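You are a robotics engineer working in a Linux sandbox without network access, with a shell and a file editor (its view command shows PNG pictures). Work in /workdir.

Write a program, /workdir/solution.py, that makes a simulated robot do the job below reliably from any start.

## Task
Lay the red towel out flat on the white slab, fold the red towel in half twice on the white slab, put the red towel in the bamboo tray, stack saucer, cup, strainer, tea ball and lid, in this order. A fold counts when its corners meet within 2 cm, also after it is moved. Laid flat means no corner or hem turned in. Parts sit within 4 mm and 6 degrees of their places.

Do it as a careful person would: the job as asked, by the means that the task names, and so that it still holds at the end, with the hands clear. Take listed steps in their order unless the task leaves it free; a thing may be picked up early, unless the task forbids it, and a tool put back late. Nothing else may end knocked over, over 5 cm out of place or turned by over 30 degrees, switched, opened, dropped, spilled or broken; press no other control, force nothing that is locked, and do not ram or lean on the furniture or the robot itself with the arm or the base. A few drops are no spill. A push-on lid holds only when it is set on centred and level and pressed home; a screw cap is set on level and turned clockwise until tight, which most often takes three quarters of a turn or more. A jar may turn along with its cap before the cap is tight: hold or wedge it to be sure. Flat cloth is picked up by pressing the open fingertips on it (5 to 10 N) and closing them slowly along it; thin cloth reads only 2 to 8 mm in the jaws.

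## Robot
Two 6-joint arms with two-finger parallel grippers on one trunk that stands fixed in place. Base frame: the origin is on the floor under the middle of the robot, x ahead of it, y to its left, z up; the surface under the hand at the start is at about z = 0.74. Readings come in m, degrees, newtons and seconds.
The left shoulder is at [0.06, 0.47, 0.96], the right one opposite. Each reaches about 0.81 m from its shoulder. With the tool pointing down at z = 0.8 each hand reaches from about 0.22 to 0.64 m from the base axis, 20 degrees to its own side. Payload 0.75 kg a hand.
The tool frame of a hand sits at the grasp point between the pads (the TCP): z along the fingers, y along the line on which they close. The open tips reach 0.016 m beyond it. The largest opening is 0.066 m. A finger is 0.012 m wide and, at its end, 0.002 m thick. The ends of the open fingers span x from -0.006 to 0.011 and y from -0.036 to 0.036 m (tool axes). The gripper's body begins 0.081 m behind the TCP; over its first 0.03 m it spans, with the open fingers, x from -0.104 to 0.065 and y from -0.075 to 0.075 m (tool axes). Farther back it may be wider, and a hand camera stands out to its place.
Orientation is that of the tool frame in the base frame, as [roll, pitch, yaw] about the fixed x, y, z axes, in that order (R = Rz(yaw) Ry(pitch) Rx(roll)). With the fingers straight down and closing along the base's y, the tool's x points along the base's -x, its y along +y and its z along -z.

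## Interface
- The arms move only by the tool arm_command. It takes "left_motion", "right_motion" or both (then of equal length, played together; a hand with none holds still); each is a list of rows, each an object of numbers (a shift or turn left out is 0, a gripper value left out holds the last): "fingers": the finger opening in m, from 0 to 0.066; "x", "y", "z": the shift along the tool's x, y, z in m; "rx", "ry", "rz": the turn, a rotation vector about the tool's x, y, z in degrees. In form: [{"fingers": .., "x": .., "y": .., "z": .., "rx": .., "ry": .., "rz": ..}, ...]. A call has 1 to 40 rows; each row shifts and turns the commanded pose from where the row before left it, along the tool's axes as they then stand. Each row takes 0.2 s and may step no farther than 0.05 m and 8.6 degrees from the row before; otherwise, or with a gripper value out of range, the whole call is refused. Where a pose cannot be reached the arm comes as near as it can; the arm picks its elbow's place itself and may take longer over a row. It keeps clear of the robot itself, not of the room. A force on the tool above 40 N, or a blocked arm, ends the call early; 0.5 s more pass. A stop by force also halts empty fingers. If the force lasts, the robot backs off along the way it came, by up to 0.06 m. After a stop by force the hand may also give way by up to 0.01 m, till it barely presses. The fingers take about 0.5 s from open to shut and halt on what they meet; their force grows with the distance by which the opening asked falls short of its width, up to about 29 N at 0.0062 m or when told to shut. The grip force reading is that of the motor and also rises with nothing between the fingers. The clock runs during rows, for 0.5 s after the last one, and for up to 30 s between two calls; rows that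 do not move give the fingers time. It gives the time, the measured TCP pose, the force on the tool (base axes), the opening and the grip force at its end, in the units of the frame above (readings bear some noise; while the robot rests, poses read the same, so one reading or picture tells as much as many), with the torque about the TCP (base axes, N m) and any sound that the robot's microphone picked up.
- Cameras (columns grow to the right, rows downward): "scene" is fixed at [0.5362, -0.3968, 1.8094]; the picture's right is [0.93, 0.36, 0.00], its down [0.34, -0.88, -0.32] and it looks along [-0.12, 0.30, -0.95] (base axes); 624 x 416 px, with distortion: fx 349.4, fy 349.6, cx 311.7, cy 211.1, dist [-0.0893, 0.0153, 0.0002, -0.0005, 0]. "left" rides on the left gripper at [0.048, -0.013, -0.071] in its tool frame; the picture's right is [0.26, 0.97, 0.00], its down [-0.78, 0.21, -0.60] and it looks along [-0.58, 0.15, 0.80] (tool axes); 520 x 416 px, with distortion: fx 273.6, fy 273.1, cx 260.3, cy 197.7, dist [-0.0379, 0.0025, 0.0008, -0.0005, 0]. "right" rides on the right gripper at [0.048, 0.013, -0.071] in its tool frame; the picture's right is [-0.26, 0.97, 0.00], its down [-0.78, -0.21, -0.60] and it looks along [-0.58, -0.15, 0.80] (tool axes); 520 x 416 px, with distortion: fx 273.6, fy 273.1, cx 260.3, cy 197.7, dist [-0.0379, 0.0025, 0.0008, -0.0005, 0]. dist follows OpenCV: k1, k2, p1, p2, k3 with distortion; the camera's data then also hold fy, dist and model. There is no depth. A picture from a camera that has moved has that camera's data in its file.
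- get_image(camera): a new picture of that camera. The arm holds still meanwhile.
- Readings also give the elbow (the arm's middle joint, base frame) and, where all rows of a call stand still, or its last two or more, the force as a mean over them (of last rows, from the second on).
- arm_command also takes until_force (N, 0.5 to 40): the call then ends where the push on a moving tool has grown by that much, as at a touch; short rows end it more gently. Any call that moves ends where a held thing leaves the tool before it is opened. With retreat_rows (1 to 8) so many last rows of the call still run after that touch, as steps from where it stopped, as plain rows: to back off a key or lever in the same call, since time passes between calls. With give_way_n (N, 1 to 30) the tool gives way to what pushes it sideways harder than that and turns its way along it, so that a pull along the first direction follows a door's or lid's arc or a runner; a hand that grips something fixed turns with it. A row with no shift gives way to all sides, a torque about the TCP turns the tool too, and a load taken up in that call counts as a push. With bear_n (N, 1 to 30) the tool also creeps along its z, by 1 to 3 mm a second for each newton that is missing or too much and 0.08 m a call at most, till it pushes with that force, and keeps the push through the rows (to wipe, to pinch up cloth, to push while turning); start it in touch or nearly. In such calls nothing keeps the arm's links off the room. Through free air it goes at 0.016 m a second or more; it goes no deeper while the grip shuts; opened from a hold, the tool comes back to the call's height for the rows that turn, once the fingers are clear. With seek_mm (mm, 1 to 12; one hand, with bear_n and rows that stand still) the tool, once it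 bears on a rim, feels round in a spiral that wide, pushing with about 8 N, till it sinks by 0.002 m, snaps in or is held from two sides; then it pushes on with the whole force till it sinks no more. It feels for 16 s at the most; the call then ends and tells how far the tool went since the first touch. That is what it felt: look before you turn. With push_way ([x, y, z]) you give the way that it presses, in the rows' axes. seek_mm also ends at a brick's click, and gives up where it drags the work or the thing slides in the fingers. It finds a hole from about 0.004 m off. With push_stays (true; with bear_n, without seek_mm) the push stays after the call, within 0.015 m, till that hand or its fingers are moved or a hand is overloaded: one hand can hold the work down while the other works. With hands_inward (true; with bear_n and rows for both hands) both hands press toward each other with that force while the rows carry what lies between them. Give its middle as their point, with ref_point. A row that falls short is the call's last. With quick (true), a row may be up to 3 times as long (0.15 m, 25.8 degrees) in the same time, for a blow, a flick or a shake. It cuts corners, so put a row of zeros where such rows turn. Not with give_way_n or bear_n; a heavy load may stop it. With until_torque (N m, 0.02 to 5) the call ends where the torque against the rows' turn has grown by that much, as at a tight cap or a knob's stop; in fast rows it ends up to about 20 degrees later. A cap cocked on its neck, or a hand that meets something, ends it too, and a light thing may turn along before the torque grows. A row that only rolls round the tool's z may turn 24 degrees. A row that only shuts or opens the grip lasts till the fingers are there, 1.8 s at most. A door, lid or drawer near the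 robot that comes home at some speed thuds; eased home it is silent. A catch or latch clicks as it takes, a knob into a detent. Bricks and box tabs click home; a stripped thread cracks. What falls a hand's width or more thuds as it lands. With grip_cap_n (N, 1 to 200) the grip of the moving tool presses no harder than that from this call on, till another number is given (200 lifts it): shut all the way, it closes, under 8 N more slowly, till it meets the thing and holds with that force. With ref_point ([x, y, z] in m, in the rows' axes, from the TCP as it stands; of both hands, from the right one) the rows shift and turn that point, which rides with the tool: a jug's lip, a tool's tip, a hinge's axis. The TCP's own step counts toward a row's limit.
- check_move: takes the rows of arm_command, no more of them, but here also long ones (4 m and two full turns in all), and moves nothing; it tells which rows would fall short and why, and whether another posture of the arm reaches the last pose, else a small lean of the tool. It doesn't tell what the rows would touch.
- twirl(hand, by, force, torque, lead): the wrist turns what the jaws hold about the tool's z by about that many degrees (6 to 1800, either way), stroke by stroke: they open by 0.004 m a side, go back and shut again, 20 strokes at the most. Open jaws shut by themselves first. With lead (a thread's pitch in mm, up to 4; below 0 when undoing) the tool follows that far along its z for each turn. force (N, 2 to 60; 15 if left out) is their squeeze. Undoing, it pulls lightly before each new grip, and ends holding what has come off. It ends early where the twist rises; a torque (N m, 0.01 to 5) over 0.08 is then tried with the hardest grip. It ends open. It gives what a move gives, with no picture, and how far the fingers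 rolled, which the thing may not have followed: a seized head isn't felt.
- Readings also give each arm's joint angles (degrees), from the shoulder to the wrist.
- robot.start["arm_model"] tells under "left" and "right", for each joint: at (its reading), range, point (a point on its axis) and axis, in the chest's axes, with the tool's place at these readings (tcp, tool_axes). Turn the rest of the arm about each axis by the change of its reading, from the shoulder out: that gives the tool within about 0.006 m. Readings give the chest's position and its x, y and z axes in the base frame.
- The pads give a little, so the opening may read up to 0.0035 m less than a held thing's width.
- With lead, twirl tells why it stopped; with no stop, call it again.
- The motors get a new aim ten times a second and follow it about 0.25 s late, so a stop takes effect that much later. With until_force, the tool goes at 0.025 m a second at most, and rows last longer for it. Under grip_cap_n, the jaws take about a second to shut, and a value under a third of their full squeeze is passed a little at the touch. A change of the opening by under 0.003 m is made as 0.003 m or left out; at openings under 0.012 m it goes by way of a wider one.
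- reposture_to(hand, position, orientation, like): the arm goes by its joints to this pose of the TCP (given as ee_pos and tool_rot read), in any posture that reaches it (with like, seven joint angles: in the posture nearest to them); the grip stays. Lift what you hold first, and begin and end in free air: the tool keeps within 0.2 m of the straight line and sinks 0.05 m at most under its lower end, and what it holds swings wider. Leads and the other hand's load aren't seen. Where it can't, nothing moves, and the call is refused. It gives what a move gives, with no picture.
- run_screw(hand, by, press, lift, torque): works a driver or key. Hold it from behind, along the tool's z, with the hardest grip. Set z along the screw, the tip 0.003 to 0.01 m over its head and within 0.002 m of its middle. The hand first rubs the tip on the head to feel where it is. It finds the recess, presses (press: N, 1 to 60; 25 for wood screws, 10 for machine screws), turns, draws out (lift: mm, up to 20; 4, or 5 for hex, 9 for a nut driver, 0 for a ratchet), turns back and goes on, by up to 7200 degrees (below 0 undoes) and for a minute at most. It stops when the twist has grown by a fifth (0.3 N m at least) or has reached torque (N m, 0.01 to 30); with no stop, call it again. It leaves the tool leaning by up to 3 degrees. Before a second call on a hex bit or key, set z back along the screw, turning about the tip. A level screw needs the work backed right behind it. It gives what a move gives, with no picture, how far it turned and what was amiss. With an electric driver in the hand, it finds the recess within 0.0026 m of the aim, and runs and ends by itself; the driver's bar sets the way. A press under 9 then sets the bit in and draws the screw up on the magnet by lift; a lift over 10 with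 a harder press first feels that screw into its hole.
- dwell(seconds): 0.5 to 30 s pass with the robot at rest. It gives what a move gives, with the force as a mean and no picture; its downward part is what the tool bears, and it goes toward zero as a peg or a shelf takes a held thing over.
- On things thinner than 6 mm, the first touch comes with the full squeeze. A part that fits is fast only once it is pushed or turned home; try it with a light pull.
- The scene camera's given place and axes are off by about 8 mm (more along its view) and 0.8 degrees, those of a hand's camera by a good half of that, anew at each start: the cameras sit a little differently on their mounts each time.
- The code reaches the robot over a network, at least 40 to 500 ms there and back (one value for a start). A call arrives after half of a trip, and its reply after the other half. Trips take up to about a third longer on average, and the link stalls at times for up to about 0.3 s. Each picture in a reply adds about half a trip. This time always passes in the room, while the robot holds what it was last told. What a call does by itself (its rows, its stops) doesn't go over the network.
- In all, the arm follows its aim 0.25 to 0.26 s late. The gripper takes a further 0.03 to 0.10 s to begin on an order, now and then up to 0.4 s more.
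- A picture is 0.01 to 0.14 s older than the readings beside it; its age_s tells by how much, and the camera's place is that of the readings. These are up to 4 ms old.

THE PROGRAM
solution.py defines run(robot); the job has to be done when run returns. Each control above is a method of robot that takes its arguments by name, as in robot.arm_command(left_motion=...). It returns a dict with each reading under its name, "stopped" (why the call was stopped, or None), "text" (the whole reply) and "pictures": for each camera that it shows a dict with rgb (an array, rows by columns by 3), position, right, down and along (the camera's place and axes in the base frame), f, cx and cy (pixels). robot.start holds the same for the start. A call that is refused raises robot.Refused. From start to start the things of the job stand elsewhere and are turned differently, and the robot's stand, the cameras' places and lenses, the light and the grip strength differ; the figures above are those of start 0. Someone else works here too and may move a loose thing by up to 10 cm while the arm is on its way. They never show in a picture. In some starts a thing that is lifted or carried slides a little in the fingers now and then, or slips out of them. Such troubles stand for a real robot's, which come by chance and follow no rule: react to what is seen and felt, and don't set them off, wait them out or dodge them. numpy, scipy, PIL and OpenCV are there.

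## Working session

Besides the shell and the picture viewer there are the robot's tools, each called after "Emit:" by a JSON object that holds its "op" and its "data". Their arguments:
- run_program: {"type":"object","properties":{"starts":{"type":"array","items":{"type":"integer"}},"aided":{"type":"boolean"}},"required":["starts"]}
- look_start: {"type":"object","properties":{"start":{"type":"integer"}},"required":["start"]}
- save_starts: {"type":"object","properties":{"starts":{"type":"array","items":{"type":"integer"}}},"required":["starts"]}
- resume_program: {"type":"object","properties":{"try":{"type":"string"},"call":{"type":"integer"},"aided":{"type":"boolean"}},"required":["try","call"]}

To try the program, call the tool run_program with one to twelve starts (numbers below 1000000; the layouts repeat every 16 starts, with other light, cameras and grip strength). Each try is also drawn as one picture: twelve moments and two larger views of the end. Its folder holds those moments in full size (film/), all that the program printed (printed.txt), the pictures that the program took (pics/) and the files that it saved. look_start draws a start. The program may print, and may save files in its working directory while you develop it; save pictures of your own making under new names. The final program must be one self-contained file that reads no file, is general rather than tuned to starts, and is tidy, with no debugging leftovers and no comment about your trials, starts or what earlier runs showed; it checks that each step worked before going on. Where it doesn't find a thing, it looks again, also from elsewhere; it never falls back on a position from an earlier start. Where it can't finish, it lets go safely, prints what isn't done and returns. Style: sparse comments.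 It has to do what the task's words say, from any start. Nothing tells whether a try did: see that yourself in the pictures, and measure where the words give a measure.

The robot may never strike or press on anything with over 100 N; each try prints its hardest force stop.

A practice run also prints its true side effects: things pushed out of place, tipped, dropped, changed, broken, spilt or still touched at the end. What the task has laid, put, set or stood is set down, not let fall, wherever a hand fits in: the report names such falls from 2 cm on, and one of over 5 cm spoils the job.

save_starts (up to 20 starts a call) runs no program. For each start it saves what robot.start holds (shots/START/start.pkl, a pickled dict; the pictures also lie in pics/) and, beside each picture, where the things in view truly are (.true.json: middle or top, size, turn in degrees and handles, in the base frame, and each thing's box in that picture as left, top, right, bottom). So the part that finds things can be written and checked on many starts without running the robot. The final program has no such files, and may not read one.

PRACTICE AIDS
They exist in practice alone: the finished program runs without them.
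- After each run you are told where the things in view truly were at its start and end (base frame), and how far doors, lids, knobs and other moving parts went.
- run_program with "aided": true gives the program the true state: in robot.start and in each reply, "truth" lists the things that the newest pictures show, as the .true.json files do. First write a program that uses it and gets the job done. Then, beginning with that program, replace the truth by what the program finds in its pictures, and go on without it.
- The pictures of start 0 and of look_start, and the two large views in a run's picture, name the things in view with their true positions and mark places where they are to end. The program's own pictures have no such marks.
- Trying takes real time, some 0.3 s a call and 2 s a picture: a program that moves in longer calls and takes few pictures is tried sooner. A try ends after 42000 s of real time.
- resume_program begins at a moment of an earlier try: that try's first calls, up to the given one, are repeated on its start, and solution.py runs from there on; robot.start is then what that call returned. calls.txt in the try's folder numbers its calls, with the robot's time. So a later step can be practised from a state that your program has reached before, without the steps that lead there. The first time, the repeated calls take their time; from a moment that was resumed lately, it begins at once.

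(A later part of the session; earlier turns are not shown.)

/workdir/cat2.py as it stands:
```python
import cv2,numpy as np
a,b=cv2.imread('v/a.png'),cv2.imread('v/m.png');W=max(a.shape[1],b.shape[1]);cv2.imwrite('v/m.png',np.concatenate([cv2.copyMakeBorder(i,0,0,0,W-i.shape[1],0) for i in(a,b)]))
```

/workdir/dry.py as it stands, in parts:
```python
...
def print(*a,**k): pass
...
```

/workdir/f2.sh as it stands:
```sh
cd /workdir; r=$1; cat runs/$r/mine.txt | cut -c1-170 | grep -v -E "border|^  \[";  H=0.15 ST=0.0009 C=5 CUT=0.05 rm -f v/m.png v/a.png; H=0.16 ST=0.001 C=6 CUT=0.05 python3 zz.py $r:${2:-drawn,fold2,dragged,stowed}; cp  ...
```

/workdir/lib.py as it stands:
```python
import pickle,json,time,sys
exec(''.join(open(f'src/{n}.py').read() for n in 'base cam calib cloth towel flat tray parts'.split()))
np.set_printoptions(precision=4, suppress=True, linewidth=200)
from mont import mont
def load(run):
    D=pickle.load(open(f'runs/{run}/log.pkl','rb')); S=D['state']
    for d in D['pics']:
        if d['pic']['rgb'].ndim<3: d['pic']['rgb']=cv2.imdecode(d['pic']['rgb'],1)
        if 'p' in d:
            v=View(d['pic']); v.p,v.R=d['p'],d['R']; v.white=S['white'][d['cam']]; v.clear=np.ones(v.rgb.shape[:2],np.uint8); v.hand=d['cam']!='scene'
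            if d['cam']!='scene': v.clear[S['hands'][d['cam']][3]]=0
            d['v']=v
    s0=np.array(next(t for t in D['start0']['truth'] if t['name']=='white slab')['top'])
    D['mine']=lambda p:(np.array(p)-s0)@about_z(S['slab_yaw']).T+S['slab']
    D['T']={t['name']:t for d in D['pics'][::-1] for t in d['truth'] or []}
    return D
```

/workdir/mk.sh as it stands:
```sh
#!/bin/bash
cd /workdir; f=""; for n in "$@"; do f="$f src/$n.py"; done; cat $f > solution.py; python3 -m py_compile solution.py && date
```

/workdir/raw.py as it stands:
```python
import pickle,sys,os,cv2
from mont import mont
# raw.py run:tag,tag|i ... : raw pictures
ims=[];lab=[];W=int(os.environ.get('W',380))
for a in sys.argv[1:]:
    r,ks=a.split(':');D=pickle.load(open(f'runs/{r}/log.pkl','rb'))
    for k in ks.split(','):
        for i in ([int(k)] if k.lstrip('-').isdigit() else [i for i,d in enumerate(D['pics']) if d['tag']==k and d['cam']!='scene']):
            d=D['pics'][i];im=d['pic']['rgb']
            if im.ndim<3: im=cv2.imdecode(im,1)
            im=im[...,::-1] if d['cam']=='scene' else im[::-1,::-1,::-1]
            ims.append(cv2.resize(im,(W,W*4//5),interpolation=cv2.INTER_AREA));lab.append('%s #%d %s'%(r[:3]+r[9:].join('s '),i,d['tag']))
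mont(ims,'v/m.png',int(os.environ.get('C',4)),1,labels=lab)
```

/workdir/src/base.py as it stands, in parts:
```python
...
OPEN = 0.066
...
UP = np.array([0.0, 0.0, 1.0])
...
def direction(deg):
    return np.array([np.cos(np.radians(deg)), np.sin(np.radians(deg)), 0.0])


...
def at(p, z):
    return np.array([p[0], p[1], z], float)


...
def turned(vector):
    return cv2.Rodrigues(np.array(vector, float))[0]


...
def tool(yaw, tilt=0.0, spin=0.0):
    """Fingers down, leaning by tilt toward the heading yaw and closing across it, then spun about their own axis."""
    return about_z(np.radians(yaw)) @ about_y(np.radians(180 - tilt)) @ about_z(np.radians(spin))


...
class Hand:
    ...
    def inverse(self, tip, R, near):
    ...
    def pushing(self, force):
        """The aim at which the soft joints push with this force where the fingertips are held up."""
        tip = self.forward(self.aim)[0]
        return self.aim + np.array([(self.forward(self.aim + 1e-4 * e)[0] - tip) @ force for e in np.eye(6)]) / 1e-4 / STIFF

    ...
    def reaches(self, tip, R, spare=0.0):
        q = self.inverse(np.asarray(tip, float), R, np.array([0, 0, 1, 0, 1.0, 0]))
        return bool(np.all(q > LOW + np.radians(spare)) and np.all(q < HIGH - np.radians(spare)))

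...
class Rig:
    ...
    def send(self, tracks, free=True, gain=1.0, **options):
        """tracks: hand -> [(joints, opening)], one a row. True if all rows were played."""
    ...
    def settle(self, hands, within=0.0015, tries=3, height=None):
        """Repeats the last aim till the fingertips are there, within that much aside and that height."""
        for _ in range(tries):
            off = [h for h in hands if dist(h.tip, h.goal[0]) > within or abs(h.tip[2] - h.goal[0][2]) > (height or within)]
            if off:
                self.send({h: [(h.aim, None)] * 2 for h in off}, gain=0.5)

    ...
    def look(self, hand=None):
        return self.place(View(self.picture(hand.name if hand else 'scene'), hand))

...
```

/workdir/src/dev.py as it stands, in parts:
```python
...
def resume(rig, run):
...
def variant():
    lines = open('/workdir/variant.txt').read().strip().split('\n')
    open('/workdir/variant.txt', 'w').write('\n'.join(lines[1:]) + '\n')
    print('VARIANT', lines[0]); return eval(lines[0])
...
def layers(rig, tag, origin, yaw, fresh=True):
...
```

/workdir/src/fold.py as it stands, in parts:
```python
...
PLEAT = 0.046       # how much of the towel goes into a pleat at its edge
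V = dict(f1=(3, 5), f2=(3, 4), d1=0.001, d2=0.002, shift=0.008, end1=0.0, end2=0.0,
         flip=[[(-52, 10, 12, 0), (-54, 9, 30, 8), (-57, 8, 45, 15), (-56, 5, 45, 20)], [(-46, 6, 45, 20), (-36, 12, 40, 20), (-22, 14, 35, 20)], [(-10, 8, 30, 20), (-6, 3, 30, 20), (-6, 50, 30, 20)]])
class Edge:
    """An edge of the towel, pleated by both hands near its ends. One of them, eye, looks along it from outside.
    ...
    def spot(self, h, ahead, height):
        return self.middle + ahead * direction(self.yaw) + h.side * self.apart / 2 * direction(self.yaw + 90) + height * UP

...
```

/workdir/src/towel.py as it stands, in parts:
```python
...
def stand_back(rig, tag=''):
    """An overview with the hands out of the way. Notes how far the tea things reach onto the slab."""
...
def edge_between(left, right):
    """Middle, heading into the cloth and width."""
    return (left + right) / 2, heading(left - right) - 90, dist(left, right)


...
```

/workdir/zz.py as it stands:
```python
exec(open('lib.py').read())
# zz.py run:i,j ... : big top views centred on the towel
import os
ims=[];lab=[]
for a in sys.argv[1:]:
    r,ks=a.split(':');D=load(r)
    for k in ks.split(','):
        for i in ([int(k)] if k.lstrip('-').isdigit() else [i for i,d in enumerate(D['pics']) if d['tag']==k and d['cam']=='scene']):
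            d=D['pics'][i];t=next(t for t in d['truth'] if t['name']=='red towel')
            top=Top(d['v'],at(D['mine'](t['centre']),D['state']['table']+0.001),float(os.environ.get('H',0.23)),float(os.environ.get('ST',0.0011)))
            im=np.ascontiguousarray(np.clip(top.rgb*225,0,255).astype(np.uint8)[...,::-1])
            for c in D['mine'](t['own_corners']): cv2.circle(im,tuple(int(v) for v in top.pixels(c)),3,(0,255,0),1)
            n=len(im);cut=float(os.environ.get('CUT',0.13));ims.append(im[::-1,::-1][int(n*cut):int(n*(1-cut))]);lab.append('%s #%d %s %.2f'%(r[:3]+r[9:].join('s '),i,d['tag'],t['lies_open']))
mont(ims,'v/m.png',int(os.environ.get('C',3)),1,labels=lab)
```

```bash
cd /workdir && W=280 bash f2.sh 102_start0 fold1 x
```

```text
VARIANT dict(flip=[[(-52, 12, 12, 0), (-54, 12, 30, 10), (-60, 12, 40, 25), (-64, 9, 40, 35), (-58, 8, 40, 35)], [(-35, 8, 40, 35)], [(-30, 11, 40, 35), (-21, 14, 40, 35)
opened t=237 pairs 43 59 cross 273 266 all 275 [[-44, 132, 11], [-2, 128, 1], [2, -138, 4], [-56, -142, 15]] hands [-39, 112, 21] [-39, -112, 21] 0.04 0.0402
opened t=239 pairs 44 40 cross 270 264 all 272 [[-29, 131, 9], [14, 124, 1], [3, -140, 3], [-31, -139, 24]] hands [-20, 114, 17] [-20, -115, 19] 0.04 0.0402
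opened t=242 pairs 44 25 cross 261 264 all 273 [[-30, 130, 9], [13, 125, 1], [11, -139, 3], [0, -128, 23]] hands [-5, 113, 26] [-6, -112, 25] 0.04 0.0402
opened t=244 pairs 42 26 cross 250 267 all 275 [[-21, 130, 10], [19, 123, 1], [10, -143, 4], [4, -119, 8]] hands [16, 116, 22] [16, -116, 26] 0.04 0.0402
opened t=246 pairs 42 27 cross 253 267 all 275 [[-21, 130, 11], [19, 123, 1], [10, -143, 4], [3, -122, 18]] hands [13, 113, 43] [12, -115, 46] 0.0301 0.0301
RESULT t=252 pairs 42 27 cross 253 267 all 275 [[-21, 130, 11], [19, 123, 1], [10, -143, 4], [3, -122, 18]]
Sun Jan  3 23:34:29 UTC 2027
```

View /workdir/v/m.png

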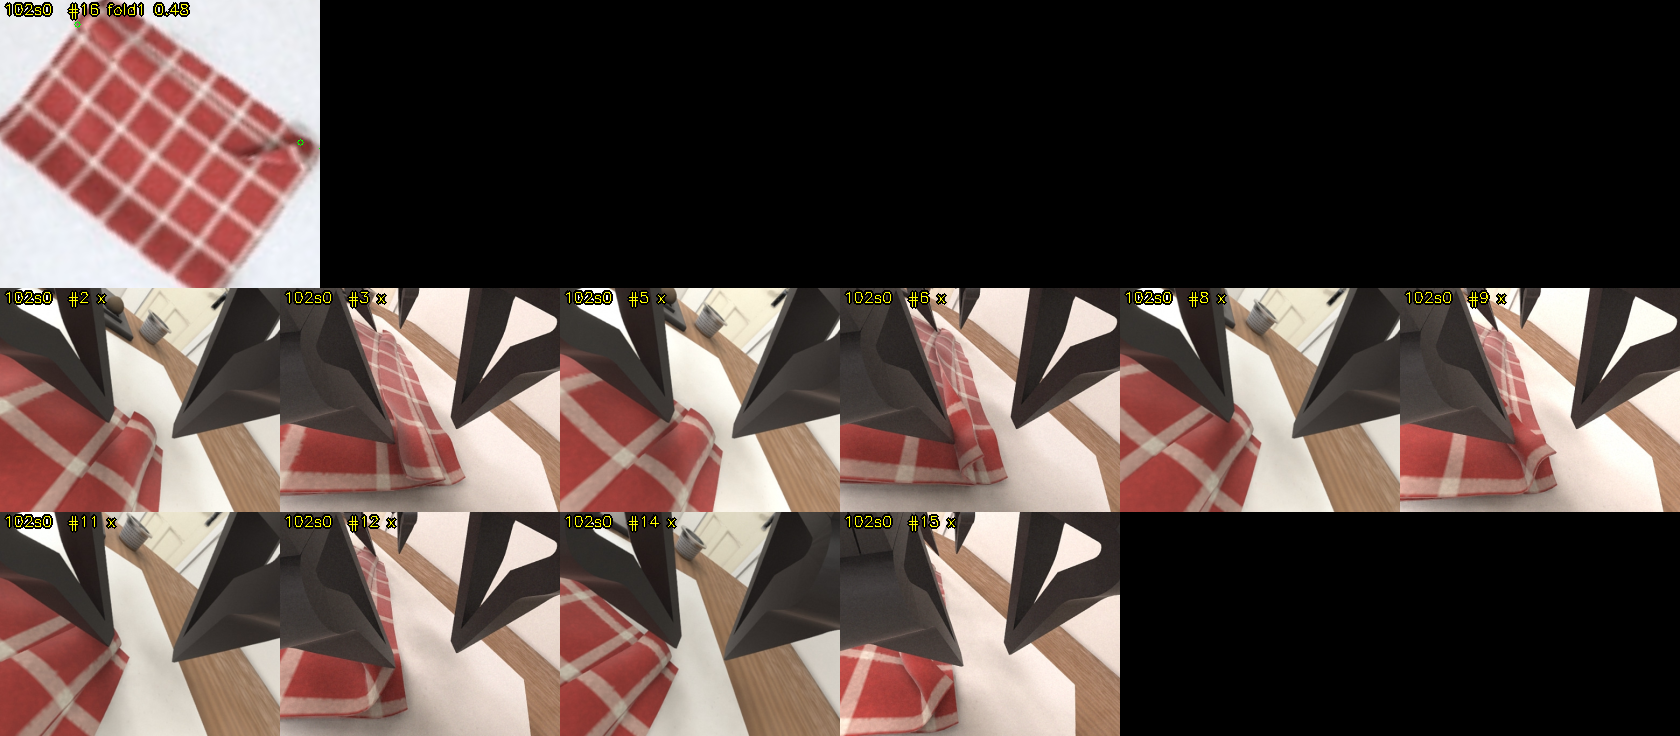

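```bash
cd /workdir
sed -n '/^def first_fold/,/^def second_fold/p' old/fold_v5.py | head -70; cat runs/098_start0/mine.txt | cut -c1-170 | head -32;  H=0.2 ST=0.0013 C=6 CUT=0.05 python3 zz.py 098_start0:land,fold1 089_start0:land,fold1
```

```text
def first_fold(rig, sheet):
    """Hangs the towel up by a short edge, lays its other end down, and brings the held edge back onto that."""
    middle, yaw, apart = take_hem(rig, draw_aside(rig, sheet))
    layers(rig, 'taken', middle, yaw)
    follow(rig, on_hem, middle, yaw, apart, [(0.02, 0.08), (0.05, 0.2), (0.08, 0.42)], 0.02)
    for _ in range(3):
        yaw = 30.0
        tail = np.array([max(rig.slab[0] - 0.19, 0.3), 0.03, rig.table]) + SHORT / 2 * direction(yaw - 90)
        swing(rig, on_hem, tail - 0.085 * direction(yaw), yaw, 0.42, apart)
        layers(rig, 'hang', tail, yaw)
        for leg in [[(-0.085, 0.37), (-0.05, 0.345), (-0.01, 0.325), (0.045, 0.3)], [(0.115, 0.26), (0.16, 0.2)]]:
            follow(rig, on_hem, tail, yaw, apart, leg, 0.016)
            layers(rig, 'land', tail, yaw)
        follow(rig, on_hem, tail, yaw, apart, [(0.155, 0.15), (0.1, 0.1), (0.055, 0.07)], 0.016)
        seen = [see_corner(rig, h, tail + h.side * SHORT / 2 * direction(yaw + 90), yaw, 'tail1') for h in rig.hands]
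        tail, yaw, width = edge_between(seen[0][0], seen[1][0])
        layers(rig, 'tail', tail, yaw)
        follow(rig, on_hem, tail, yaw, apart, [(0.03, 0.045)], 0.012)
        seen = [see_corner(rig, h, point, yaw, 'over1') for h, (point, _, _) in zip(rig.hands, seen)]
        tail, yaw, width = edge_between(seen[0][0], seen[1][0])
        if min(seen[0][2], seen[1][2]) > 20 and abs(width - SHORT) < 0.015:
            break
        follow(rig, on_hem, tail, yaw, apart, [(0.08, 0.2), (0.05, 0.42)], 0.025)
    else:
        raise Slip
    apart, tail = dist(rig.left.tip, rig.right.tip), tail + V['shift'] * direction(yaw - 90)
    follow(rig, on_hem, tail, yaw, apart, [(HEM + 0.005, 0.025, 6), (HEM, 0.014, 6)], 0.008)
    rig.settle(rig.hands, 0.002, height=0.004)
    follow(rig, on_hem, tail, yaw, apart, [(HEM, -PRESS, 6)], 0.006)
    layers(rig, 'down', tail, yaw)
    for h in rig.hands: rig.look(h, 'down1')
    spread_hem(rig, tail, yaw)
    sheet = Sheet(stand_back(rig, 'fold1'), (SHORT, LONG / 2), yaw)
    layers(rig, 'RESULT fold1', tail, yaw, False)
    if abs(sheet.share - 1) > 0.1 or np.abs(sheet.lack).max() > 0.025:
        raise Slip
    return sheet


def on_side(rig, middle, yaw, height, apart, roll=0):
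    """Both hands with their jaws across a side that runs across the heading yaw, rolled alike toward it."""
    spots = {h: at(middle + h.side * apart / 2 * direction(yaw + 90), rig.table + height) for h in rig.hands}
    for roll in np.radians(np.arange(roll, 50)):
        poses = {h: (p, turned(roll * direction(yaw - 90)) @ tool(yaw + 90, -22 if h is rig.left else 6)) for h, p in spots.items()}
        if rig.left.reaches(*poses[rig.left], 4):
            break
    return {h: (p, h.ease(p, R, 1.5)) for h, (p, R) in poses.items()}


def pleat(rig, poses, force):
    """Shuts the fingers through poses(gap, height), pressing them on the table."""
    hands = list(poses(0.06, 0))
    rig.go({h: [(*poses(0.06, height)[h], 0.06) for height in (0.05, 0.018)] for h in hands})
    rig.settle(hands, 0.002)
    rig.go(poses(0.06, 0.001), step=0.005, free=False)
    for _ in range(4):
        tracks, first = {h: [] for h in hands}, max(h.gap for h in hands)
        for gap in np.linspace(first, 0.014, int(first / 0.008) + 1):
            for h, pose in poses(gap, 0).items():
                h.aim = h.inverse(*pose, h.aim + h.offset) - h.offset
                tracks[h].append((h.pushing(force[h]), gap))
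        if rig.send(tracks, free=False):
            break
    for h in hands: print('   pleat', h.name, h.gap, ((h.tip - poses(0.014, 0)[h][0]) @ poses(0.014, 0)[h][1] * 1000).round(1), h.force); rig.look(h, 'y')
    for _ in range(3):
        if rig.go({h: [(*pose, 0)] * 2 for h, pose in poses(0.01, 0).items()}, free=False):
            break
    return all(holds(h) for h in hands)


VARIANT dict()
  [laid t=178] [[551, 155, 5], [536, -236, 1], [270, -236, 2], [287, 141, 20]] open 0.96 top 0.76
   border 0.236
   sheet 0.999 yaw -2 [ 99. 104.  99. 110.] [8. 8. 7. 1.] [3. 6. 8. 5.]
  [slid t=192] [[554, 102, 5], [539, -287, 1], [270, -290, 2], [286, 95, 21]] open 0.99 top 0.761
   border 0.236
   sheet 1.025 yaw -2 [101. 104. 109.  91.] [3. 2. 1. 1.] [ 4.  5. 10.  4.]
    corner left [552. 102.] yaw -90 legs 55
    corner right [281.  98.] yaw -88 legs 41
  pinch left [0.5115 0.0906] tilt 4 down [3.2 2.4 1.6] shut [ 2.8 -0.6  2.7] gap 0.0015 t 207.1
  pinch right [0.3224 0.0874] tilt 9 down [-0.5  0.8  2.5] shut [-0.4  3.1  8.3] gap 0.0 t 207.1
   opened left [ 5.6 -4.4  3.2] 0.0274
   opened right [0.4 6.8 4.9] 0.0279
opened t=209 pairs 377 381 cross 265 269 all 475 [[0, 143, 1], [375, 115, 1], [370, -154, 2], [-10, -122, 6]] hands [17, 106, 3] [11, -103, 4] 0.0274 0.0279
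    corner left [556. 109.] yaw -85 legs 40
    corner right [297. 112.] yaw -95 legs 45
  pinch left [0.5146 0.0982] tilt 3 down [ 5.1 -2.4  7.2] shut [-3.1 -6.8  1.6] gap 0.0029 t 223.9
  pinch right [0.3374 0.1008] tilt 15 down [3.3 3.4 3.2] shut [14.3  0.2  5. ] gap 0.0021 t 223.9
taken t=224 pairs 378 389 cross 191 270 all 456 [[4, 101, 1], [382, 118, 1], [383, -152, 2], [-1, -90, 3]] hands [18, 86, 2] [11, -74, 5] 0.0029 0.0021
hang t=236 pairs 335 335 cross 174 252 all 404 [[-101, 87, 417], [-70, 158, 91], [-57, -91, 57], [-96, -86, 390]] hands [-86, 85, 434] [-90, -76, 406] 0.0025 0.0019
land t=240 pairs 315 281 cross 178 269 all 380 [[32, 91, 303], [23, 185, 3], [-41, -76, 1], [35, -84, 271]] hands [46, 85, 319] [41, -73, 287] 0.0025 0.0019
land t=243 pairs 248 260 cross 177 268 all 346 [[147, 87, 199], [27, 182, 4], [-36, -78, 1], [156, -88, 176]] hands [161, 81, 214] [159, -78, 193] 0.0025 0.0021
    tail1 left [298.  86.] yaw 14 legs 48
    tail1 right [ 423. -160.] yaw 18 legs 14
tail t=247 pairs 113 98 cross 178 268 all 277 [[23, 42, 62], [1, 136, 4], [-48, -127, 1], [36, -135, 50]] hands [37, 37, 78] [42, -123, 65] 0.0025 0.0021
    over1 left [298.  86.] yaw 15 legs 40
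    over1 right [ 398. -171.] yaw 25 legs 19
hang t=257 pairs 334 334 cross 176 256 all 402 [[-99, 88, 416], [-79, 159, 90], [-65, -94, 59], [-97, -87, 391]] hands [-85, 85, 433] [-91, -76, 407] 0.0025 0.0021
land t=261 pairs 314 280 cross 179 269 all 378 [[31, 93, 303], [23, 183, 2], [-44, -78, 1], [33, -83, 270]] hands [45, 85, 319] [40, -73, 286] 0.0025 0.0021
land t=264 pairs 246 259 cross 178 268 all 345 [[147, 89, 197], [25, 181, 4], [-34, -80, 1], [155, -88, 177]] hands [160, 83, 213] [159, -77, 194] 0.0025 0.0021
    tail1 left [296.  84.] yaw 16 legs 48
    tail1 right [ 424. -160.] yaw 18 legs 13
```

View /workdir/v/m.png

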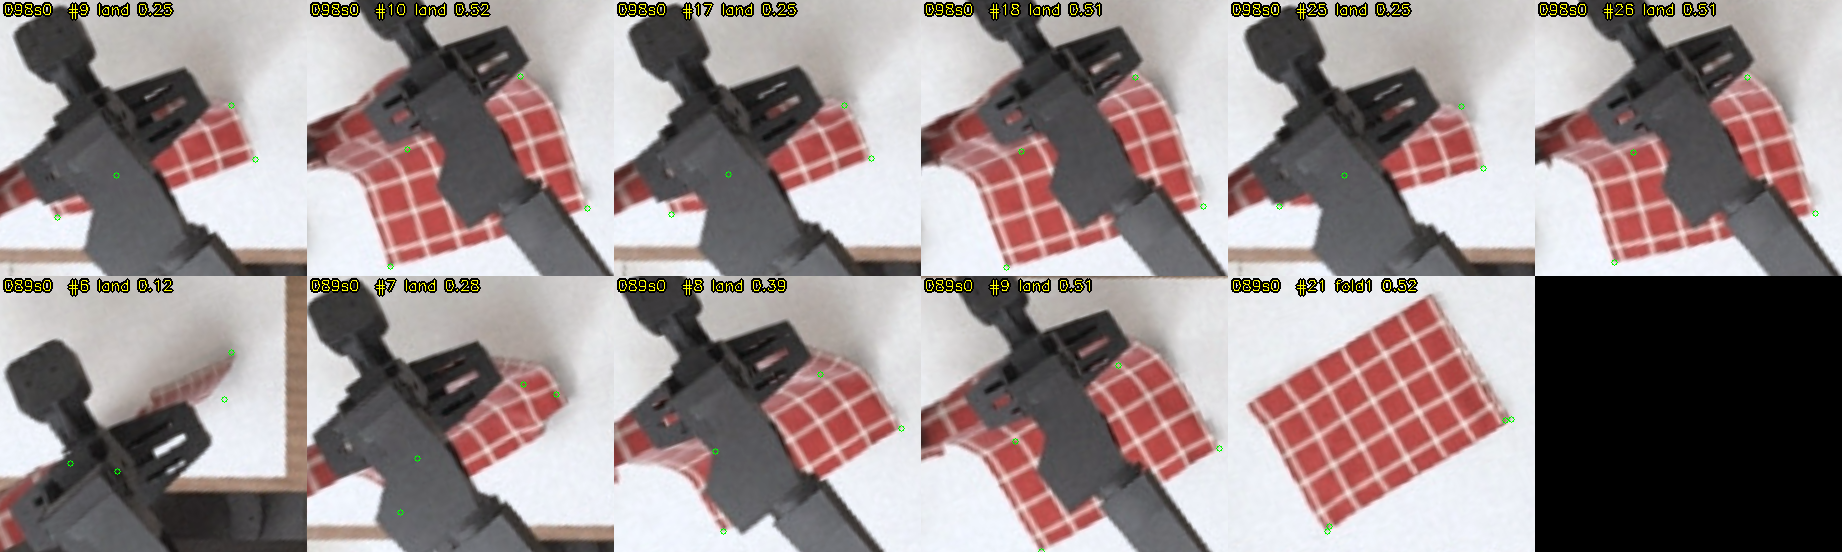

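```bash
cd /workdir && cat > src/e51.py <<'E'

def job(rig):
    resume(rig, '087'); V.update(variant()); rig.look(None, 'x')
    edge = Edge.__new__(Edge); edge.rig, edge.eye, edge.insets = rig, rig.right, (0.022, 0.022)
    m, edge.yaw, edge.apart = edge_between(rig.left.tip, rig.right.tip)
    edge.middle = at(m, rig.table) + PLEAT * direction(edge.yaw); edge.tilts = {rig.left: 20, rig.right: 9}
    def pose(h, ahead, height, roll, gap):
        for roll in np.radians(np.arange(roll, 50)):
            p = (edge.spot(h, ahead + gap / 2 * np.cos(roll), height + gap / 2 * np.sin(roll)), turned(roll * direction(edge.yaw - 90)) @ tool(edge.yaw + 90, edge.tilts[h]))
            if h.reaches(*p, 1): break
        R[h] = round(np.degrees(roll))
        return p
    R = {}
    def go(path, **o): rig.go({h: [(*pose(h, a / 1000, z / 1000, r, g / 1000), g / 1000) for a, z, g, r in path] for h in rig.hands}, step=0.008, **o)
    go([(-52, 12, 12, 0), (-54, 12, 30, 5), (-62, 14, 40, 10), (-66, 35, 40, 10)])
    edge.tilts = {rig.left: 0, rig.right: 6}; edge.apart = V.get('apart', edge.apart)
    go([(-68, 35, 4, 10), (-68, 35, 4, 10), (-68, 16, 4, 10)], rest=1); rig.settle(rig.hands, 0.002)
    go([(-67, 3, 4, 10)], free=False)
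    for part in (slice(0, 4), slice(4, 6), slice(6, 9)):
        tracks = {h: [] for h in rig.hands}
        for gap in np.linspace(0.004, OPEN, 9)[part]:
            for h in rig.hands:
                h.aim = h.inverse(*pose(h, -0.067, 0.004, np.degrees(np.interp(gap, *V['lifts']) / gap), gap), h.aim + h.offset) - h.offset
                tracks[h].append((h.pushing(-V['force'] * UP), gap))
        rig.send(tracks, free=False); print(list(R.values()))
        layers(rig, 'opened', edge.middle, edge.yaw); [rig.look(h, 'x') for h in rig.hands]
    rig.go({h: (h.tip + 0.06 * UP,) for h in rig.hands}, step=0.02)
    stand_back(rig, 'fold1'); layers(rig, 'RESULT', edge.middle, edge.yaw, False)
E
echo "dict(lifts=((0,0.04,0.066),(0,0.007,0.006)),force=3)" > variant.txt; ./mk.sh base cam calib cloth dev towel flat tray fold e51
```

```text
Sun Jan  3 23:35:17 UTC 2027
```

Emit:
{"op": "resume_program", "data": {"try": "100_start0", "call": 135, "aided": true}}

```text
start 0: the program ran to its end; ended at 252 s after 22 calls; force stops 0; side effects: towel tray was pushed out of place; picture: runs/103_start0/film.png
truly, at the start (base frame, m): red towel middle [0.526, 0.111, 0.76], its own corners [[0.582, 0.207, 0.742], [0.473, 0.121, 0.741], [0.503, -0.007, 0.741], [0.597, 0.148, 0.744]], 25% lying open; white slab top [0.448, -0.02, 0.74], turned -90.0 degrees; towel tray top [0.464, -0.36, 0.746], turned -104.0 degrees; green saucer middle [0.318, 0.258, 0.757], turned -25.0 degrees; green tea cup middle [0.421, 0.372, 0.783], turned -90.0 degrees; tea strainer middle [0.634, 0.316, 0.761], turned 72.0 degrees; pressed tea ball middle [0.535, 0.277, 0.762], turned -91.0 degrees; green cup lid middle [0.309, 0.372, 0.766], turned 86.0 degrees; tea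 board middle [0.423, 0.325, 0.747], turned -90.0 degrees
truly, at the end (base frame, m): red towel middle [0.412, 0.001, 0.743], its own corners [[0.528, 0.084, 0.749], [0.561, 0.065, 0.741], [0.413, -0.162, 0.744], [0.369, -0.136, 0.763]], 49% lying open; white slab top [0.448, -0.02, 0.74], turned -90.0 degrees; towel tray top [0.425, -0.448, 0.746], turned -90.0 degrees; green saucer middle [0.318, 0.258, 0.757], turned -25.0 degrees; green tea cup middle [0.421, 0.372, 0.783], turned -90.0 degrees; tea strainer middle [0.634, 0.316, 0.761], turned 72.0 degrees; pressed tea ball middle [0.535, 0.277, 0.762], turned -91.0 degrees; green cup lid middle [0.309, 0.372, 0.766], turned 86.0 degrees; bamboo tray middle [0.425, -0.448, 0.751], turned -90.0 degrees; tea board middle [0.423, 0.325, 0.747], turned -90.0 degrees
RESULT t=251 pairs 39 55 cross 272 271 all 279 [[-44, 125, 9], [-6, 128, 1], [-4, -143, 4], [-55, -146, 23]]
```

```bash
cd /workdir && W=280 bash f2.sh 103_start0 fold1 x
```

```text
VARIANT dict(lifts=((0,0.04,0.066),(0,0.007,0.006)),force=3)
[10, 10]
opened t=241 pairs 36 41 cross 266 269 all 270 [[-41, 127, 5], [-5, 129, 1], [-1, -140, 3], [-34, -138, 27]] hands [-56, 115, 4] [-58, -115, 5] 0.0273 0.0278
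[9, 9]
opened t=243 pairs 21 19 cross 260 269 all 269 [[-26, 126, 6], [-6, 128, 1], [-5, -141, 3], [-20, -134, 13]] hands [-49, 114, 5] [-53, -116, 6] 0.0426 0.0424
[8, 5]
opened t=245 pairs 19 56 cross 274 268 all 278 [[-13, 125, 18], [-4, 127, 1], [-5, -142, 4], [-58, -145, 21]] hands [-36, 113, 6] [-40, -115, 5] 0.066 0.0658
RESULT t=251 pairs 39 55 cross 272 271 all 279 [[-44, 125, 9], [-6, 128, 1], [-4, -143, 4], [-55, -146, 23]]
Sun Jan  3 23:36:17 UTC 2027
```

View /workdir/v/m.png

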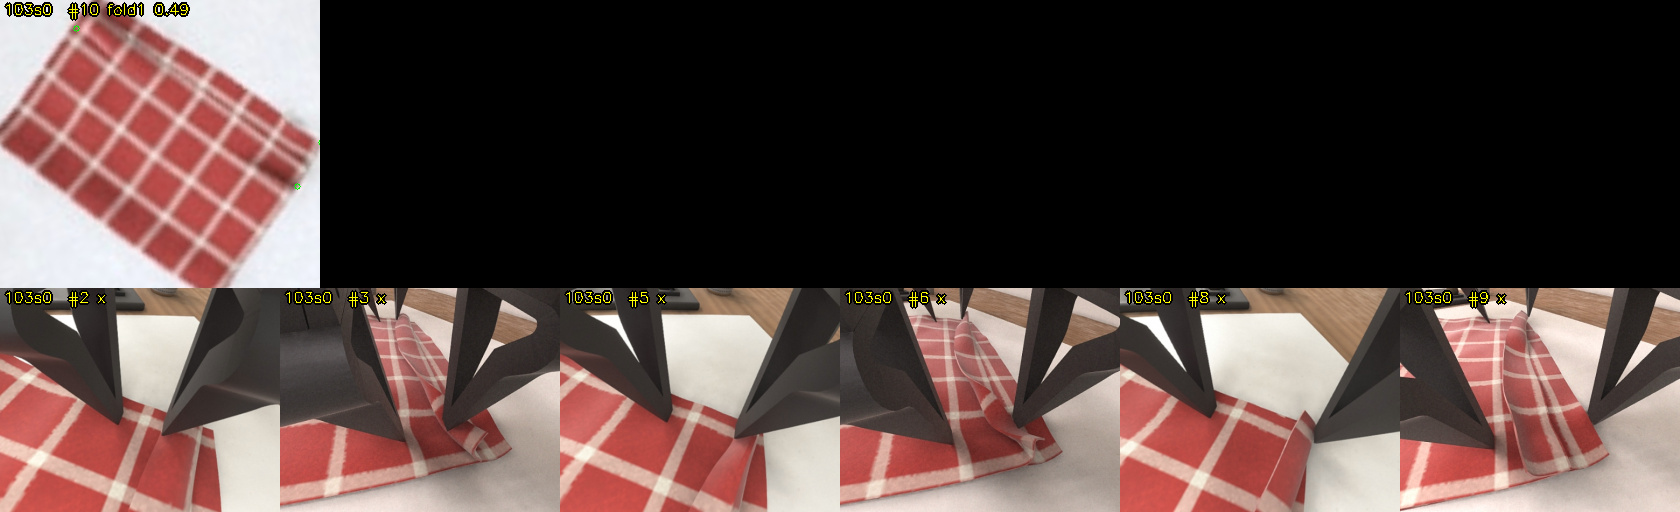

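```bash
cd /workdir; for r in 089 090 091 093 095 096 097 099 100 101 102 103; do grep -h -E "^ *\[(fold1|fold2|stowed)|RESULT (fold|stow)" runs/${r}_start0/mine.txt | sed "s/^/$r /" | cut -c1-190; done; grep -h -A2 "\[fold1" runs/089_start0/mine.txt | tail -1; ls runs | grep -E "^03[2-9]" | tr '\n' ' '; sed -n '/^def on_hem/,/^def draw_aside/p' old/fold_v5.py
```

```text
089   [fold1 t=257] [[290, 24, 6], [296, 21, 3], [435, -216, 1], [433, -208, 10]] open 0.52 top 0.753
089 RESULT fold1 t=257 pairs 7 12 cross 273 275 all 280 [[-5, 139, 6], [-1, 133, 3], [-1, -142, 1], [1, -134, 10]]
090   [fold1 t=257] [[290, 24, 6], [296, 21, 3], [435, -216, 1], [433, -208, 10]] open 0.52 top 0.753
091   [fold1 t=257] [[290, 24, 6], [296, 21, 3], [435, -216, 1], [433, -208, 10]] open 0.52 top 0.753
093   [fold1 t=257] [[290, 24, 6], [296, 21, 3], [435, -216, 1], [433, -208, 10]] open 0.52 top 0.753
093   [fold2 t=319] [[271, -40, 7], [277, -53, 6], [227, 17, 6], [232, -21, 1]] open 0.33 top 0.763
093 RESULT fold2 t=319 pairs 14 39 cross 44 86 all 86 [[12, 7, 7], [27, 6, 6], [-59, -1, 6], [-24, -17, 1]]
095   [fold1 t=257] [[290, 24, 6], [296, 21, 3], [435, -216, 1], [433, -208, 10]] open 0.52 top 0.753
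095   [fold2 t=316] [[404, -100, 9], [384, -90, 10], [408, -93, 1], [402, -90, 6]] open 0.27 top 0.762
095 RESULT fold2 t=316 pairs 22 8 cross 11 26 all 26 [[9, -9, 9], [-13, -10, 10], [9, -1, 1], [2, -1, 6]]
096   [fold1 t=257] [[290, 24, 6], [296, 21, 3], [435, -216, 1], [433, -208, 10]] open 0.52 top 0.753
096   [fold2 t=310] [[414, -100, 14], [386, -94, 10], [426, -104, 1], [415, -100, 9]] open 0.29 top 0.767
096 RESULT fold2 t=310 pairs 29 14 cross 5 42 all 42 [[22, 8, 14], [-5, -1, 10], [35, 11, 1], [23, 9, 9]]
096   [stowed t=359] [[548, -397, 17], [542, -430, 16], [547, -380, 7], [546, -396, 15]] open 0.27 top 0.777
096 RESULT stowed t=359 pairs 34 18 cross 3 51 all 51 [[4, -2, 17], [-29, 4, 16], [21, -1, 7], [5, 0, 15]]
097   [fold2 t=310] [[414, -100, 14], [386, -94, 10], [426, -104, 1], [415, -100, 9]] open 0.29 top 0.767
097   [stowed t=343] [[412, -99, 11], [383, -92, 10], [422, -102, 1], [412, -98, 8]] open 0.28 top 0.767
099   [fold1 t=243] [[523, 103, 12], [557, 74, 1], [410, -149, 3], [381, -123, 26]] open 0.49 top 0.766
099 RESULT fold1 t=243 pairs 46 45 cross 267 267 all 276 [[-44, 131, 12], [0, 125, 1], [-1, -142, 3], [-40, -136, 26]]
100   [fold1 t=244] [[556, 75, 11], [588, 49, 1], [450, -176, 3], [405, -149, 18]] open 0.48 top 0.758
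100 RESULT fold1 t=244 pairs 42 55 cross 270 264 all 273 [[-18, 130, 11], [23, 125, 1], [28, -139, 3], [-24, -140, 18]]
101   [fold1 t=248] [[588, 61, 9], [570, 71, 1], [474, -177, 4], [472, -183, 5]] open 0.51 top 0.757
102   [fold1 t=252] [[555, 75, 11], [585, 47, 1], [430, -170, 4], [436, -148, 18]] open 0.48 top 0.762
103   [fold1 t=251] [[533, 84, 9], [566, 65, 1], [418, -162, 4], [374, -136, 23]] open 0.49 top 0.763
   sheet 1.065 yaw 31 [103. 112. 100. 111.] [ 5. -9.  7. -8.] [4. 7. 3. 6.]
032_start9 033_start9 034_start9 035_start9 036_start9 037_start9 038_start9 039_start9 def on_hem(rig, middle, yaw, height, apart, lean=10):
    """Both hands on a hem that runs across the heading yaw, leaning apart. The towel hangs longer from the left one."""
    poses = {}
    for h in rig.hands:
        p = at(middle + h.side * apart / 2 * direction(yaw + 90), rig.table + height + h.side * np.interp(height, (0.12, 0.3), (0, SKEW)))
        tilt = height < 0.07 and h.tilt_for(p, yaw) or 0
        poses[h] = p, h.ease(p, turned(-np.radians(lean) * h.side * direction(yaw)) @ tool(yaw, tilt), 1.5)
    return poses


def take_hem(rig, ends):
    """Grips the edge between these corners by two small pleats. Gives its middle and heading, and the hands' distance."""
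    for force in (4, 6, 8):
        middle, yaw, width = edge_between(*ends)
        rig.go({h: (*pose, OPEN) for h, pose in on_hem(rig, middle + 0.01 * direction(yaw), yaw, 0.09, width, 0).items()}, rest=1)
        ends = [see_corner(rig, h, end, yaw)[0] for h, end in zip(rig.hands, ends)]
        middle, yaw, width = edge_between(*ends)
        if abs(width - SHORT) > 0.03:
            break
        if pinch(rig, on_hem(rig, middle + HEM * direction(yaw), yaw, 0.0, width - 2 * HEM - 0.06, 0), 0.06, force):
            return middle, yaw, max(dist(rig.left.tip, rig.right.tip), 0.155) + 0.008
        spread_hem(rig, middle, yaw)
    raise Slip


def spread_hem(rig, middle, yaw):
    """Lets go of the hem: the outer fingertips draw its pleats out till the corners lie on this edge."""
    first = dist(rig.left.tip, rig.right.tip)
    for _ in range(3):
        gaps = np.linspace(min(h.gap for h in rig.hands), (SHORT - 2 * HEM - first) / 2, 6)[1:]
        path = [on_hem(rig, middle + HEM * direction(yaw), yaw, 0.052 * gap - PRESS, first + gap, 6) for gap in gaps]
        if rig.go({h: [(*poses[h], gap) for poses, gap in zip(path, gaps)] for h in rig.hands}, free=False):
            break
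    for h in rig.hands: print('   opened', h.name, ((h.tip - h.goal[0]) @ np.array([direction(yaw), direction(yaw + 90), UP]).T * 1000).round(1), h.gap)
    layers(rig, 'opened', middle, yaw)
    rig.go({h: (h.tip + 0.06 * UP,) for h in rig.hands}, step=0.02)


def swing(rig, hold, middle, yaw, height, apart):
    """Takes the edge from which the towel hangs to this place and heading."""
    start, first, _ = edge_between(rig.left.tip, rig.right.tip)
    draw(rig, [hold(rig, start + share * (middle - start), first + share * wrap(yaw - first), height, apart)
               for share in (0.25, 0.5, 0.75, 1)], step=0.02, rest=3, free=False)


def follow(rig, hold, origin, yaw, apart, path, step):
    """Leads the held edge along this path of (way ahead of origin, height, the jaws' turn)."""
    draw(rig, [hold(rig, origin + ahead * direction(yaw), yaw, height, apart, *turn) for ahead, height, *turn in path], step=step, rest=1, free=False)


SKEW, PRESS = 0.013, 0.002
def first_fold(rig, sheet):
    """Hangs the towel up by a short edge, lays its other end down, and brings the held edge back onto that."""
    middle, yaw, apart = take_hem(rig, draw_aside(rig, sheet))
    layers(rig, 'taken', middle, yaw)
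    follow(rig, on_hem, middle, yaw, apart, [(0.02, 0.08), (0.05, 0.2), (0.08, 0.42)], 0.02)
    for _ in range(3):
        yaw = 30.0
        tail = np.array([max(rig.slab[0] - 0.19, 0.3), 0.03, rig.table]) + SHORT / 2 * direction(yaw - 90)
        swing(rig, on_hem, tail - 0.085 * direction(yaw), yaw, 0.42, apart)
        layers(rig, 'hang', tail, yaw)
        for leg in [[(-0.085, 0.37), (-0.05, 0.345), (-0.01, 0.325), (0.045, 0.3)], [(0.115, 0.26), (0.16, 0.2)]]:
            follow(rig, on_hem, tail, yaw, apart, leg, 0.016)
            layers(rig, 'land', tail, yaw)
        follow(rig, on_hem, tail, yaw, apart, [(0.155, 0.15), (0.1, 0.1), (0.055, 0.07)], 0.016)
        seen = [see_corner(rig, h, tail + h.side * SHORT / 2 * direction(yaw + 90), yaw, 'tail1') for h in rig.hands]
        tail, yaw, width = edge_between(seen[0][0], seen[1][0])
        layers(rig, 'tail', tail, yaw)
        follow(rig, on_hem, tail, yaw, apart, [(0.03, 0.045)], 0.012)
        seen = [see_corner(rig, h, point, yaw, 'over1') for h, (point, _, _) in zip(rig.hands, seen)]
        tail, yaw, width = edge_between(seen[0][0], seen[1][0])
        if min(seen[0][2], seen[1][2]) > 20 and abs(width - SHORT) < 0.015:
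            break
        follow(rig, on_hem, tail, yaw, apart, [(0.08, 0.2), (0.05, 0.42)], 0.025)
    else:
        raise Slip
    apart, tail = dist(rig.left.tip, rig.right.tip), tail + V['shift'] * direction(yaw - 90)
    follow(rig, on_hem, tail, yaw, apart, [(HEM + 0.005, 0.025, 6), (HEM, 0.014, 6)], 0.008)
    rig.settle(rig.hands, 0.002, height=0.004)
    follow(rig, on_hem, tail, yaw, apart, [(HEM, -PRESS, 6)], 0.006)
    layers(rig, 'down', tail, yaw)
    for h in rig.hands: rig.look(h, 'down1')
    spread_hem(rig, tail, yaw)
    sheet = Sheet(stand_back(rig, 'fold1'), (SHORT, LONG / 2), yaw)
    layers(rig, 'RESULT fold1', tail, yaw, False)
    if abs(sheet.share - 1) > 0.1 or np.abs(sheet.lack).max() > 0.025:
        raise Slip
    return sheet


def on_side(rig, middle, yaw, height, apart, roll=0):
    """Both hands with their jaws across a side that runs across the heading yaw, rolled alike toward it."""
    spots = {h: at(middle + h.side * apart / 2 * direction(yaw + 90), rig.table + height) for h in rig.hands}
    for roll in np.radians(np.arange(roll, 50)):
        poses = {h: (p, turned(roll * direction(yaw - 90)) @ tool(yaw + 90, -22 if h is rig.left else 6)) for h, p in spots.items()}
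        if rig.left.reaches(*poses[rig.left], 4):
            break
    return {h: (p, h.ease(p, R, 1.5)) for h, (p, R) in poses.items()}


def pleat(rig, poses, force):
    """Shuts the fingers through poses(gap, height), pressing them on the table."""
    hands = list(poses(0.06, 0))
    rig.go({h: [(*poses(0.06, height)[h], 0.06) for height in (0.05, 0.018)] for h in hands})
    rig.settle(hands, 0.002)
    rig.go(poses(0.06, 0.001), step=0.005, free=False)
    for _ in range(4):
        tracks, first = {h: [] for h in hands}, max(h.gap for h in hands)
        for gap in np.linspace(first, 0.014, int(first / 0.008) + 1):
            for h, pose in poses(gap, 0).items():
                h.aim = h.inverse(*pose, h.aim + h.offset) - h.offset
                tracks[h].append((h.pushing(force[h]), gap))
        if rig.send(tracks, free=False):
            break
    for h in hands: print('   pleat', h.name, h.gap, ((h.tip - poses(0.014, 0)[h][0]) @ poses(0.014, 0)[h][1] * 1000).round(1), h.force); rig.look(h, 'y')
    for _ in range(3):
        if rig.go({h: [(*pose, 0)] * 2 for h, pose in poses(0.01, 0).items()}, free=False):
            break
    return all(holds(h) for h in hands)


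V = dict(IN=0.053, d=0.002, f=(1.5, 4), lead=0.5, R=0.028, L=0.018, end=-0.047, shift=0.013)
def take_side(rig, ends):
    middle, yaw, width = edge_between(*ends)
    rig.go({h: (*pose, OPEN) for h, pose in on_side(rig, middle + 0.01 * direction(yaw), yaw, 0.08, width - 0.04).items()}, rest=1)
    middle, yaw, width = edge_between(*(see_corner(rig, h, end, yaw)[0] for h, end in zip(rig.hands, ends)))
    apart = width - V['R'] - V['L']
    middle = middle + V['IN'] * direction(yaw) + (V['R'] - V['L']) / 2 * direction(yaw + 90)
    if not pleat(rig, lambda gap, height: on_side(rig, middle - gap / 2 * direction(yaw), yaw, height, apart, min(np.degrees(V['d'] / gap), 12)),
                 {h: f * (V['lead'] * direction(yaw) - UP) for h, f in zip(rig.hands, V['f'])}):
        raise Slip
    return middle - 0.007 * direction(yaw), yaw, apart


def second_fold(rig, sheet):
    """Draws the towel near by one side and turns that over onto the other."""
    middle, first, apart = take_side(rig, sheet.corners[:2])
    layers(rig, 'taken', middle, first)
    follow(rig, on_side, middle, first, apart, [(0.002, 0.025, 4)], 0.012)
    tail, yaw = np.array([0.455, 0.015, rig.table]), -30.0
    start = tail - 0.218 * direction(yaw)
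    draw(rig, [on_side(rig, middle + share * (start - middle), first + min(1.3 * share, 1) * (yaw - first), 0.025 + 0.015 * share, apart)
               for share in (0.25, 0.5, 0.75, 1)], step=0.012, free=False)
    tail, half = tail + 0.015 * direction(yaw - 90), apart / 2 + V['R'] - 0.002
    for leg in [(-0.195, 0.062), (-0.15, 0.085)], [(-0.1, 0.078)], [(-0.066, 0.052)], [(V['end'] - 0.005, 0.028)]:
        follow(rig, on_side, tail, yaw, apart, leg, 0.01)
        corner, _, legs = see_corner(rig, rig.right, tail + half * direction(yaw - 90), yaw + 90, 'over2')
        edge = see_edge(rig, rig.left, corner + 0.165 * direction(yaw + 90), yaw)
        if edge is not None and legs > 15:
            yaw = heading(edge - corner) - 90
        if legs > 15:
            tail = corner + half * direction(yaw + 90)
        layers(rig, 'over %.0f' % yaw, corner, yaw, False)
    follow(rig, on_side, tail, yaw, apart, [(V['end'], 0.013)], 0.008)
    layers(rig, 'down', corner, yaw); rig.look(rig.right, 'x')
    for leg in [[(0, 0.013, 0.012, 0), (0, 0.014, 0.03, 4), (0, 0.018, 0.05, 9), (0, 0.03, 0.05, 0)], [(0.022, 0.03, 0.024, 0), (0.022, 0.004, 0.024, 0), (0.022, 0.05, 0.024, 0)]]:
        rig.go({h: [(*on_side(rig, tail + (V['end'] - 0.006 + ahead + gap / 2) * direction(yaw), yaw, height, apart, roll)[h], gap)
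                    for ahead, height, gap, roll in leg] for h in rig.hands}, step=0.008, free=False)
        layers(rig, 'opened', corner, yaw); rig.look(rig.right, 'x')
    sheet = Sheet(stand_back(rig, 'fold2'), (LONG / 2, SHORT / 2), yaw + 180)
    pile(rig, 'RESULT fold2', yaw, False)
    if abs(sheet.share - 1) > 0.2 or np.abs(sheet.lack).max() > 0.035:
        raise Slip
    return sheet


def take_spine(rig, packet):
    """Grips the middle of the second fold: one fingertip stays on the packet and the other comes in low. Gives the place."""
    h, way = rig.right, direction(packet.yaw)
    middle = at(packet.corners[[0, 3]].mean(0), rig.table)
    rig.go({h: (middle + 0.1 * UP, h.ease(middle + 0.1 * UP, tool(packet.yaw - 90)), OPEN)}, rest=1)
    middle = see_edge(rig, h, middle, packet.yaw, 0.008)
    if middle is None:
        raise Slip
    inner = middle - 0.042 * way
    R = h.ease(inner + 0.026 * way, tool(packet.yaw - 90), 6)

    def pose(gap, height=0.0):
        return inner + gap / 2 * way + height * UP, turned(min(0.006 / gap, 0.35) * direction(packet.yaw + 90)) @ R, gap

    rig.go({h: [pose(0.052, 0.06), pose(0.052, 0.03)]})
    rig.settle([h], 0.002)
    rig.go({h: pose(0.052)}, step=0.006, free=False)
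    rig.look(h, 'x')
    for _ in range(3):
        if rig.go({h: [pose(gap) for gap in np.linspace(max(h.gap, 0.014), 0.014, 7)[1:]] + [(pose(0.008, 0.002)[0], None, 0)] * 2}, free=False):
            break
    rig.look(h, 'x'); pile(rig, 'spine shut', packet.yaw + 180, False)
    if not holds(h):
        raise Slip
    return inner


def stow(rig, packet):
    """Draws the packet by its spine into the tray."""
    h, (centre, yaw) = rig.right, find_tray(rig)
    start, way, back = take_spine(rig, packet), direction(packet.yaw), direction(yaw + 90)
    end = centre - 0.05 * back
    guides = np.array([start + 0.015 * way, start + 0.11 * direction(packet.yaw + 25), end + 0.4 * back - [0.12, 0, 0], end + 0.22 * back])
    draw(rig, [{h: (guides[0] + 0.03 * UP,)}], step=0.008, free=False)
    path = [(np.array([(1 - u) ** 3, 3 * u * (1 - u) ** 2, 3 * u * u * (1 - u), u ** 3]) @ guides + 0.03 * UP, np.interp(u, (0, 0.7), (packet.yaw - 90, yaw + 180)))
            for u in np.linspace(0, 1, 10)[1:]]
    draw(rig, [{h: (p, h.ease(p, tool(turn)))} for p, turn in path], step=0.015, free=False)
    pile(rig, 'dragged', yaw + 90)
    path = [end + behind * back + height * UP for behind, height in ((0.17, 0.055), (0.11, 0.055), (0.06, 0.04), (0.02, 0.028), (0, 0.014))]
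    draw(rig, [{h: (p, tool(min(yaw + 180, h.bearing(p) + 169)))} for p in path], step=0.01, free=False)
    let_go(rig, [h])
    hover(rig, {h: centre + [0.09, 0.06, 0]})
    Sheet(stand_back(rig, 'stowed'), (LONG / 2, SHORT / 2), yaw - 90)
    pile(rig, 'RESULT stowed', yaw + 90, False)
```

```bash
cd /workdir && sed -i "s/edge.tilts = {rig.left: 0, rig.right: 6}; edge.apart = V.get('apart', edge.apart)/edge.tilts = {rig.left: 0, rig.right: 28}; go([(-68, 35, 4, 10)]); edge.apart = V.get('apart', edge.apart)/; s/-0.067, 0.004/-0.072, 0.004/; s/(-67, 3, 4, 10)/(-72, 3, 4, 10)/; s/(-68, 16/(-72, 16/" src/e51.py; echo "dict(lifts=((0,0.035,0.066),(0,0.004,0.001)),force=3,apart=0.15)" > variant.txt; ./mk.sh base cam calib cloth dev towel flat tray fold e51
```

```text
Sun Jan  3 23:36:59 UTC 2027
```

Emit:
{"op": "resume_program", "data": {"try": "100_start0", "call": 135, "aided": true}}

```text
start 0: the program ran to its end; ended at 254 s after 24 calls; force stops 0; side effects: towel tray was pushed out of place; picture: runs/104_start0/film.png
truly, at the start (base frame, m): red towel middle [0.526, 0.111, 0.76], its own corners [[0.582, 0.207, 0.742], [0.473, 0.121, 0.741], [0.503, -0.007, 0.741], [0.597, 0.148, 0.744]], 25% lying open; white slab top [0.448, -0.02, 0.74], turned -90.0 degrees; towel tray top [0.464, -0.36, 0.746], turned -104.0 degrees; green saucer middle [0.318, 0.258, 0.757], turned -25.0 degrees; green tea cup middle [0.421, 0.372, 0.783], turned -90.0 degrees; tea strainer middle [0.634, 0.316, 0.761], turned 72.0 degrees; pressed tea ball middle [0.535, 0.277, 0.762], turned -91.0 degrees; green cup lid middle [0.309, 0.372, 0.766], turned 86.0 degrees; tea board middle [0.423, 0.325, 0.747], turned -90.0 degrees
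truly, at the end (base frame, m): red towel middle [0.414, 0.001, 0.743], its own corners [[0.575, 0.053, 0.748], [0.559, 0.066, 0.741], [0.414, -0.16, 0.743], [0.413, -0.161, 0.744]], 51% lying open; white slab top [0.448, -0.02, 0.74], turned -90.0 degrees; towel tray top [0.425, -0.448, 0.746], turned -90.0 degrees; green saucer middle [0.318, 0.258, 0.757], turned -25.0 degrees; green tea cup middle [0.421, 0.372, 0.783], turned -90.0 degrees; tea strainer middle [0.634, 0.316, 0.761], turned 72.0 degrees; pressed tea ball middle [0.535, 0.277, 0.762], turned -91.0 degrees; green cup lid middle [0.309, 0.372, 0.766], turned 86.0 degrees; bamboo tray middle [0.425, -0.448, 0.751], turned -90.0 degrees; tea board middle [0.423, 0.325, 0.747], turned -90.0 degrees
RESULT t=254 pairs 22 2 cross 268 269 all 270 [[12, 125, 8], [-9, 127, 1], [-5, -141, 3], [-5, -142, 4]]
```

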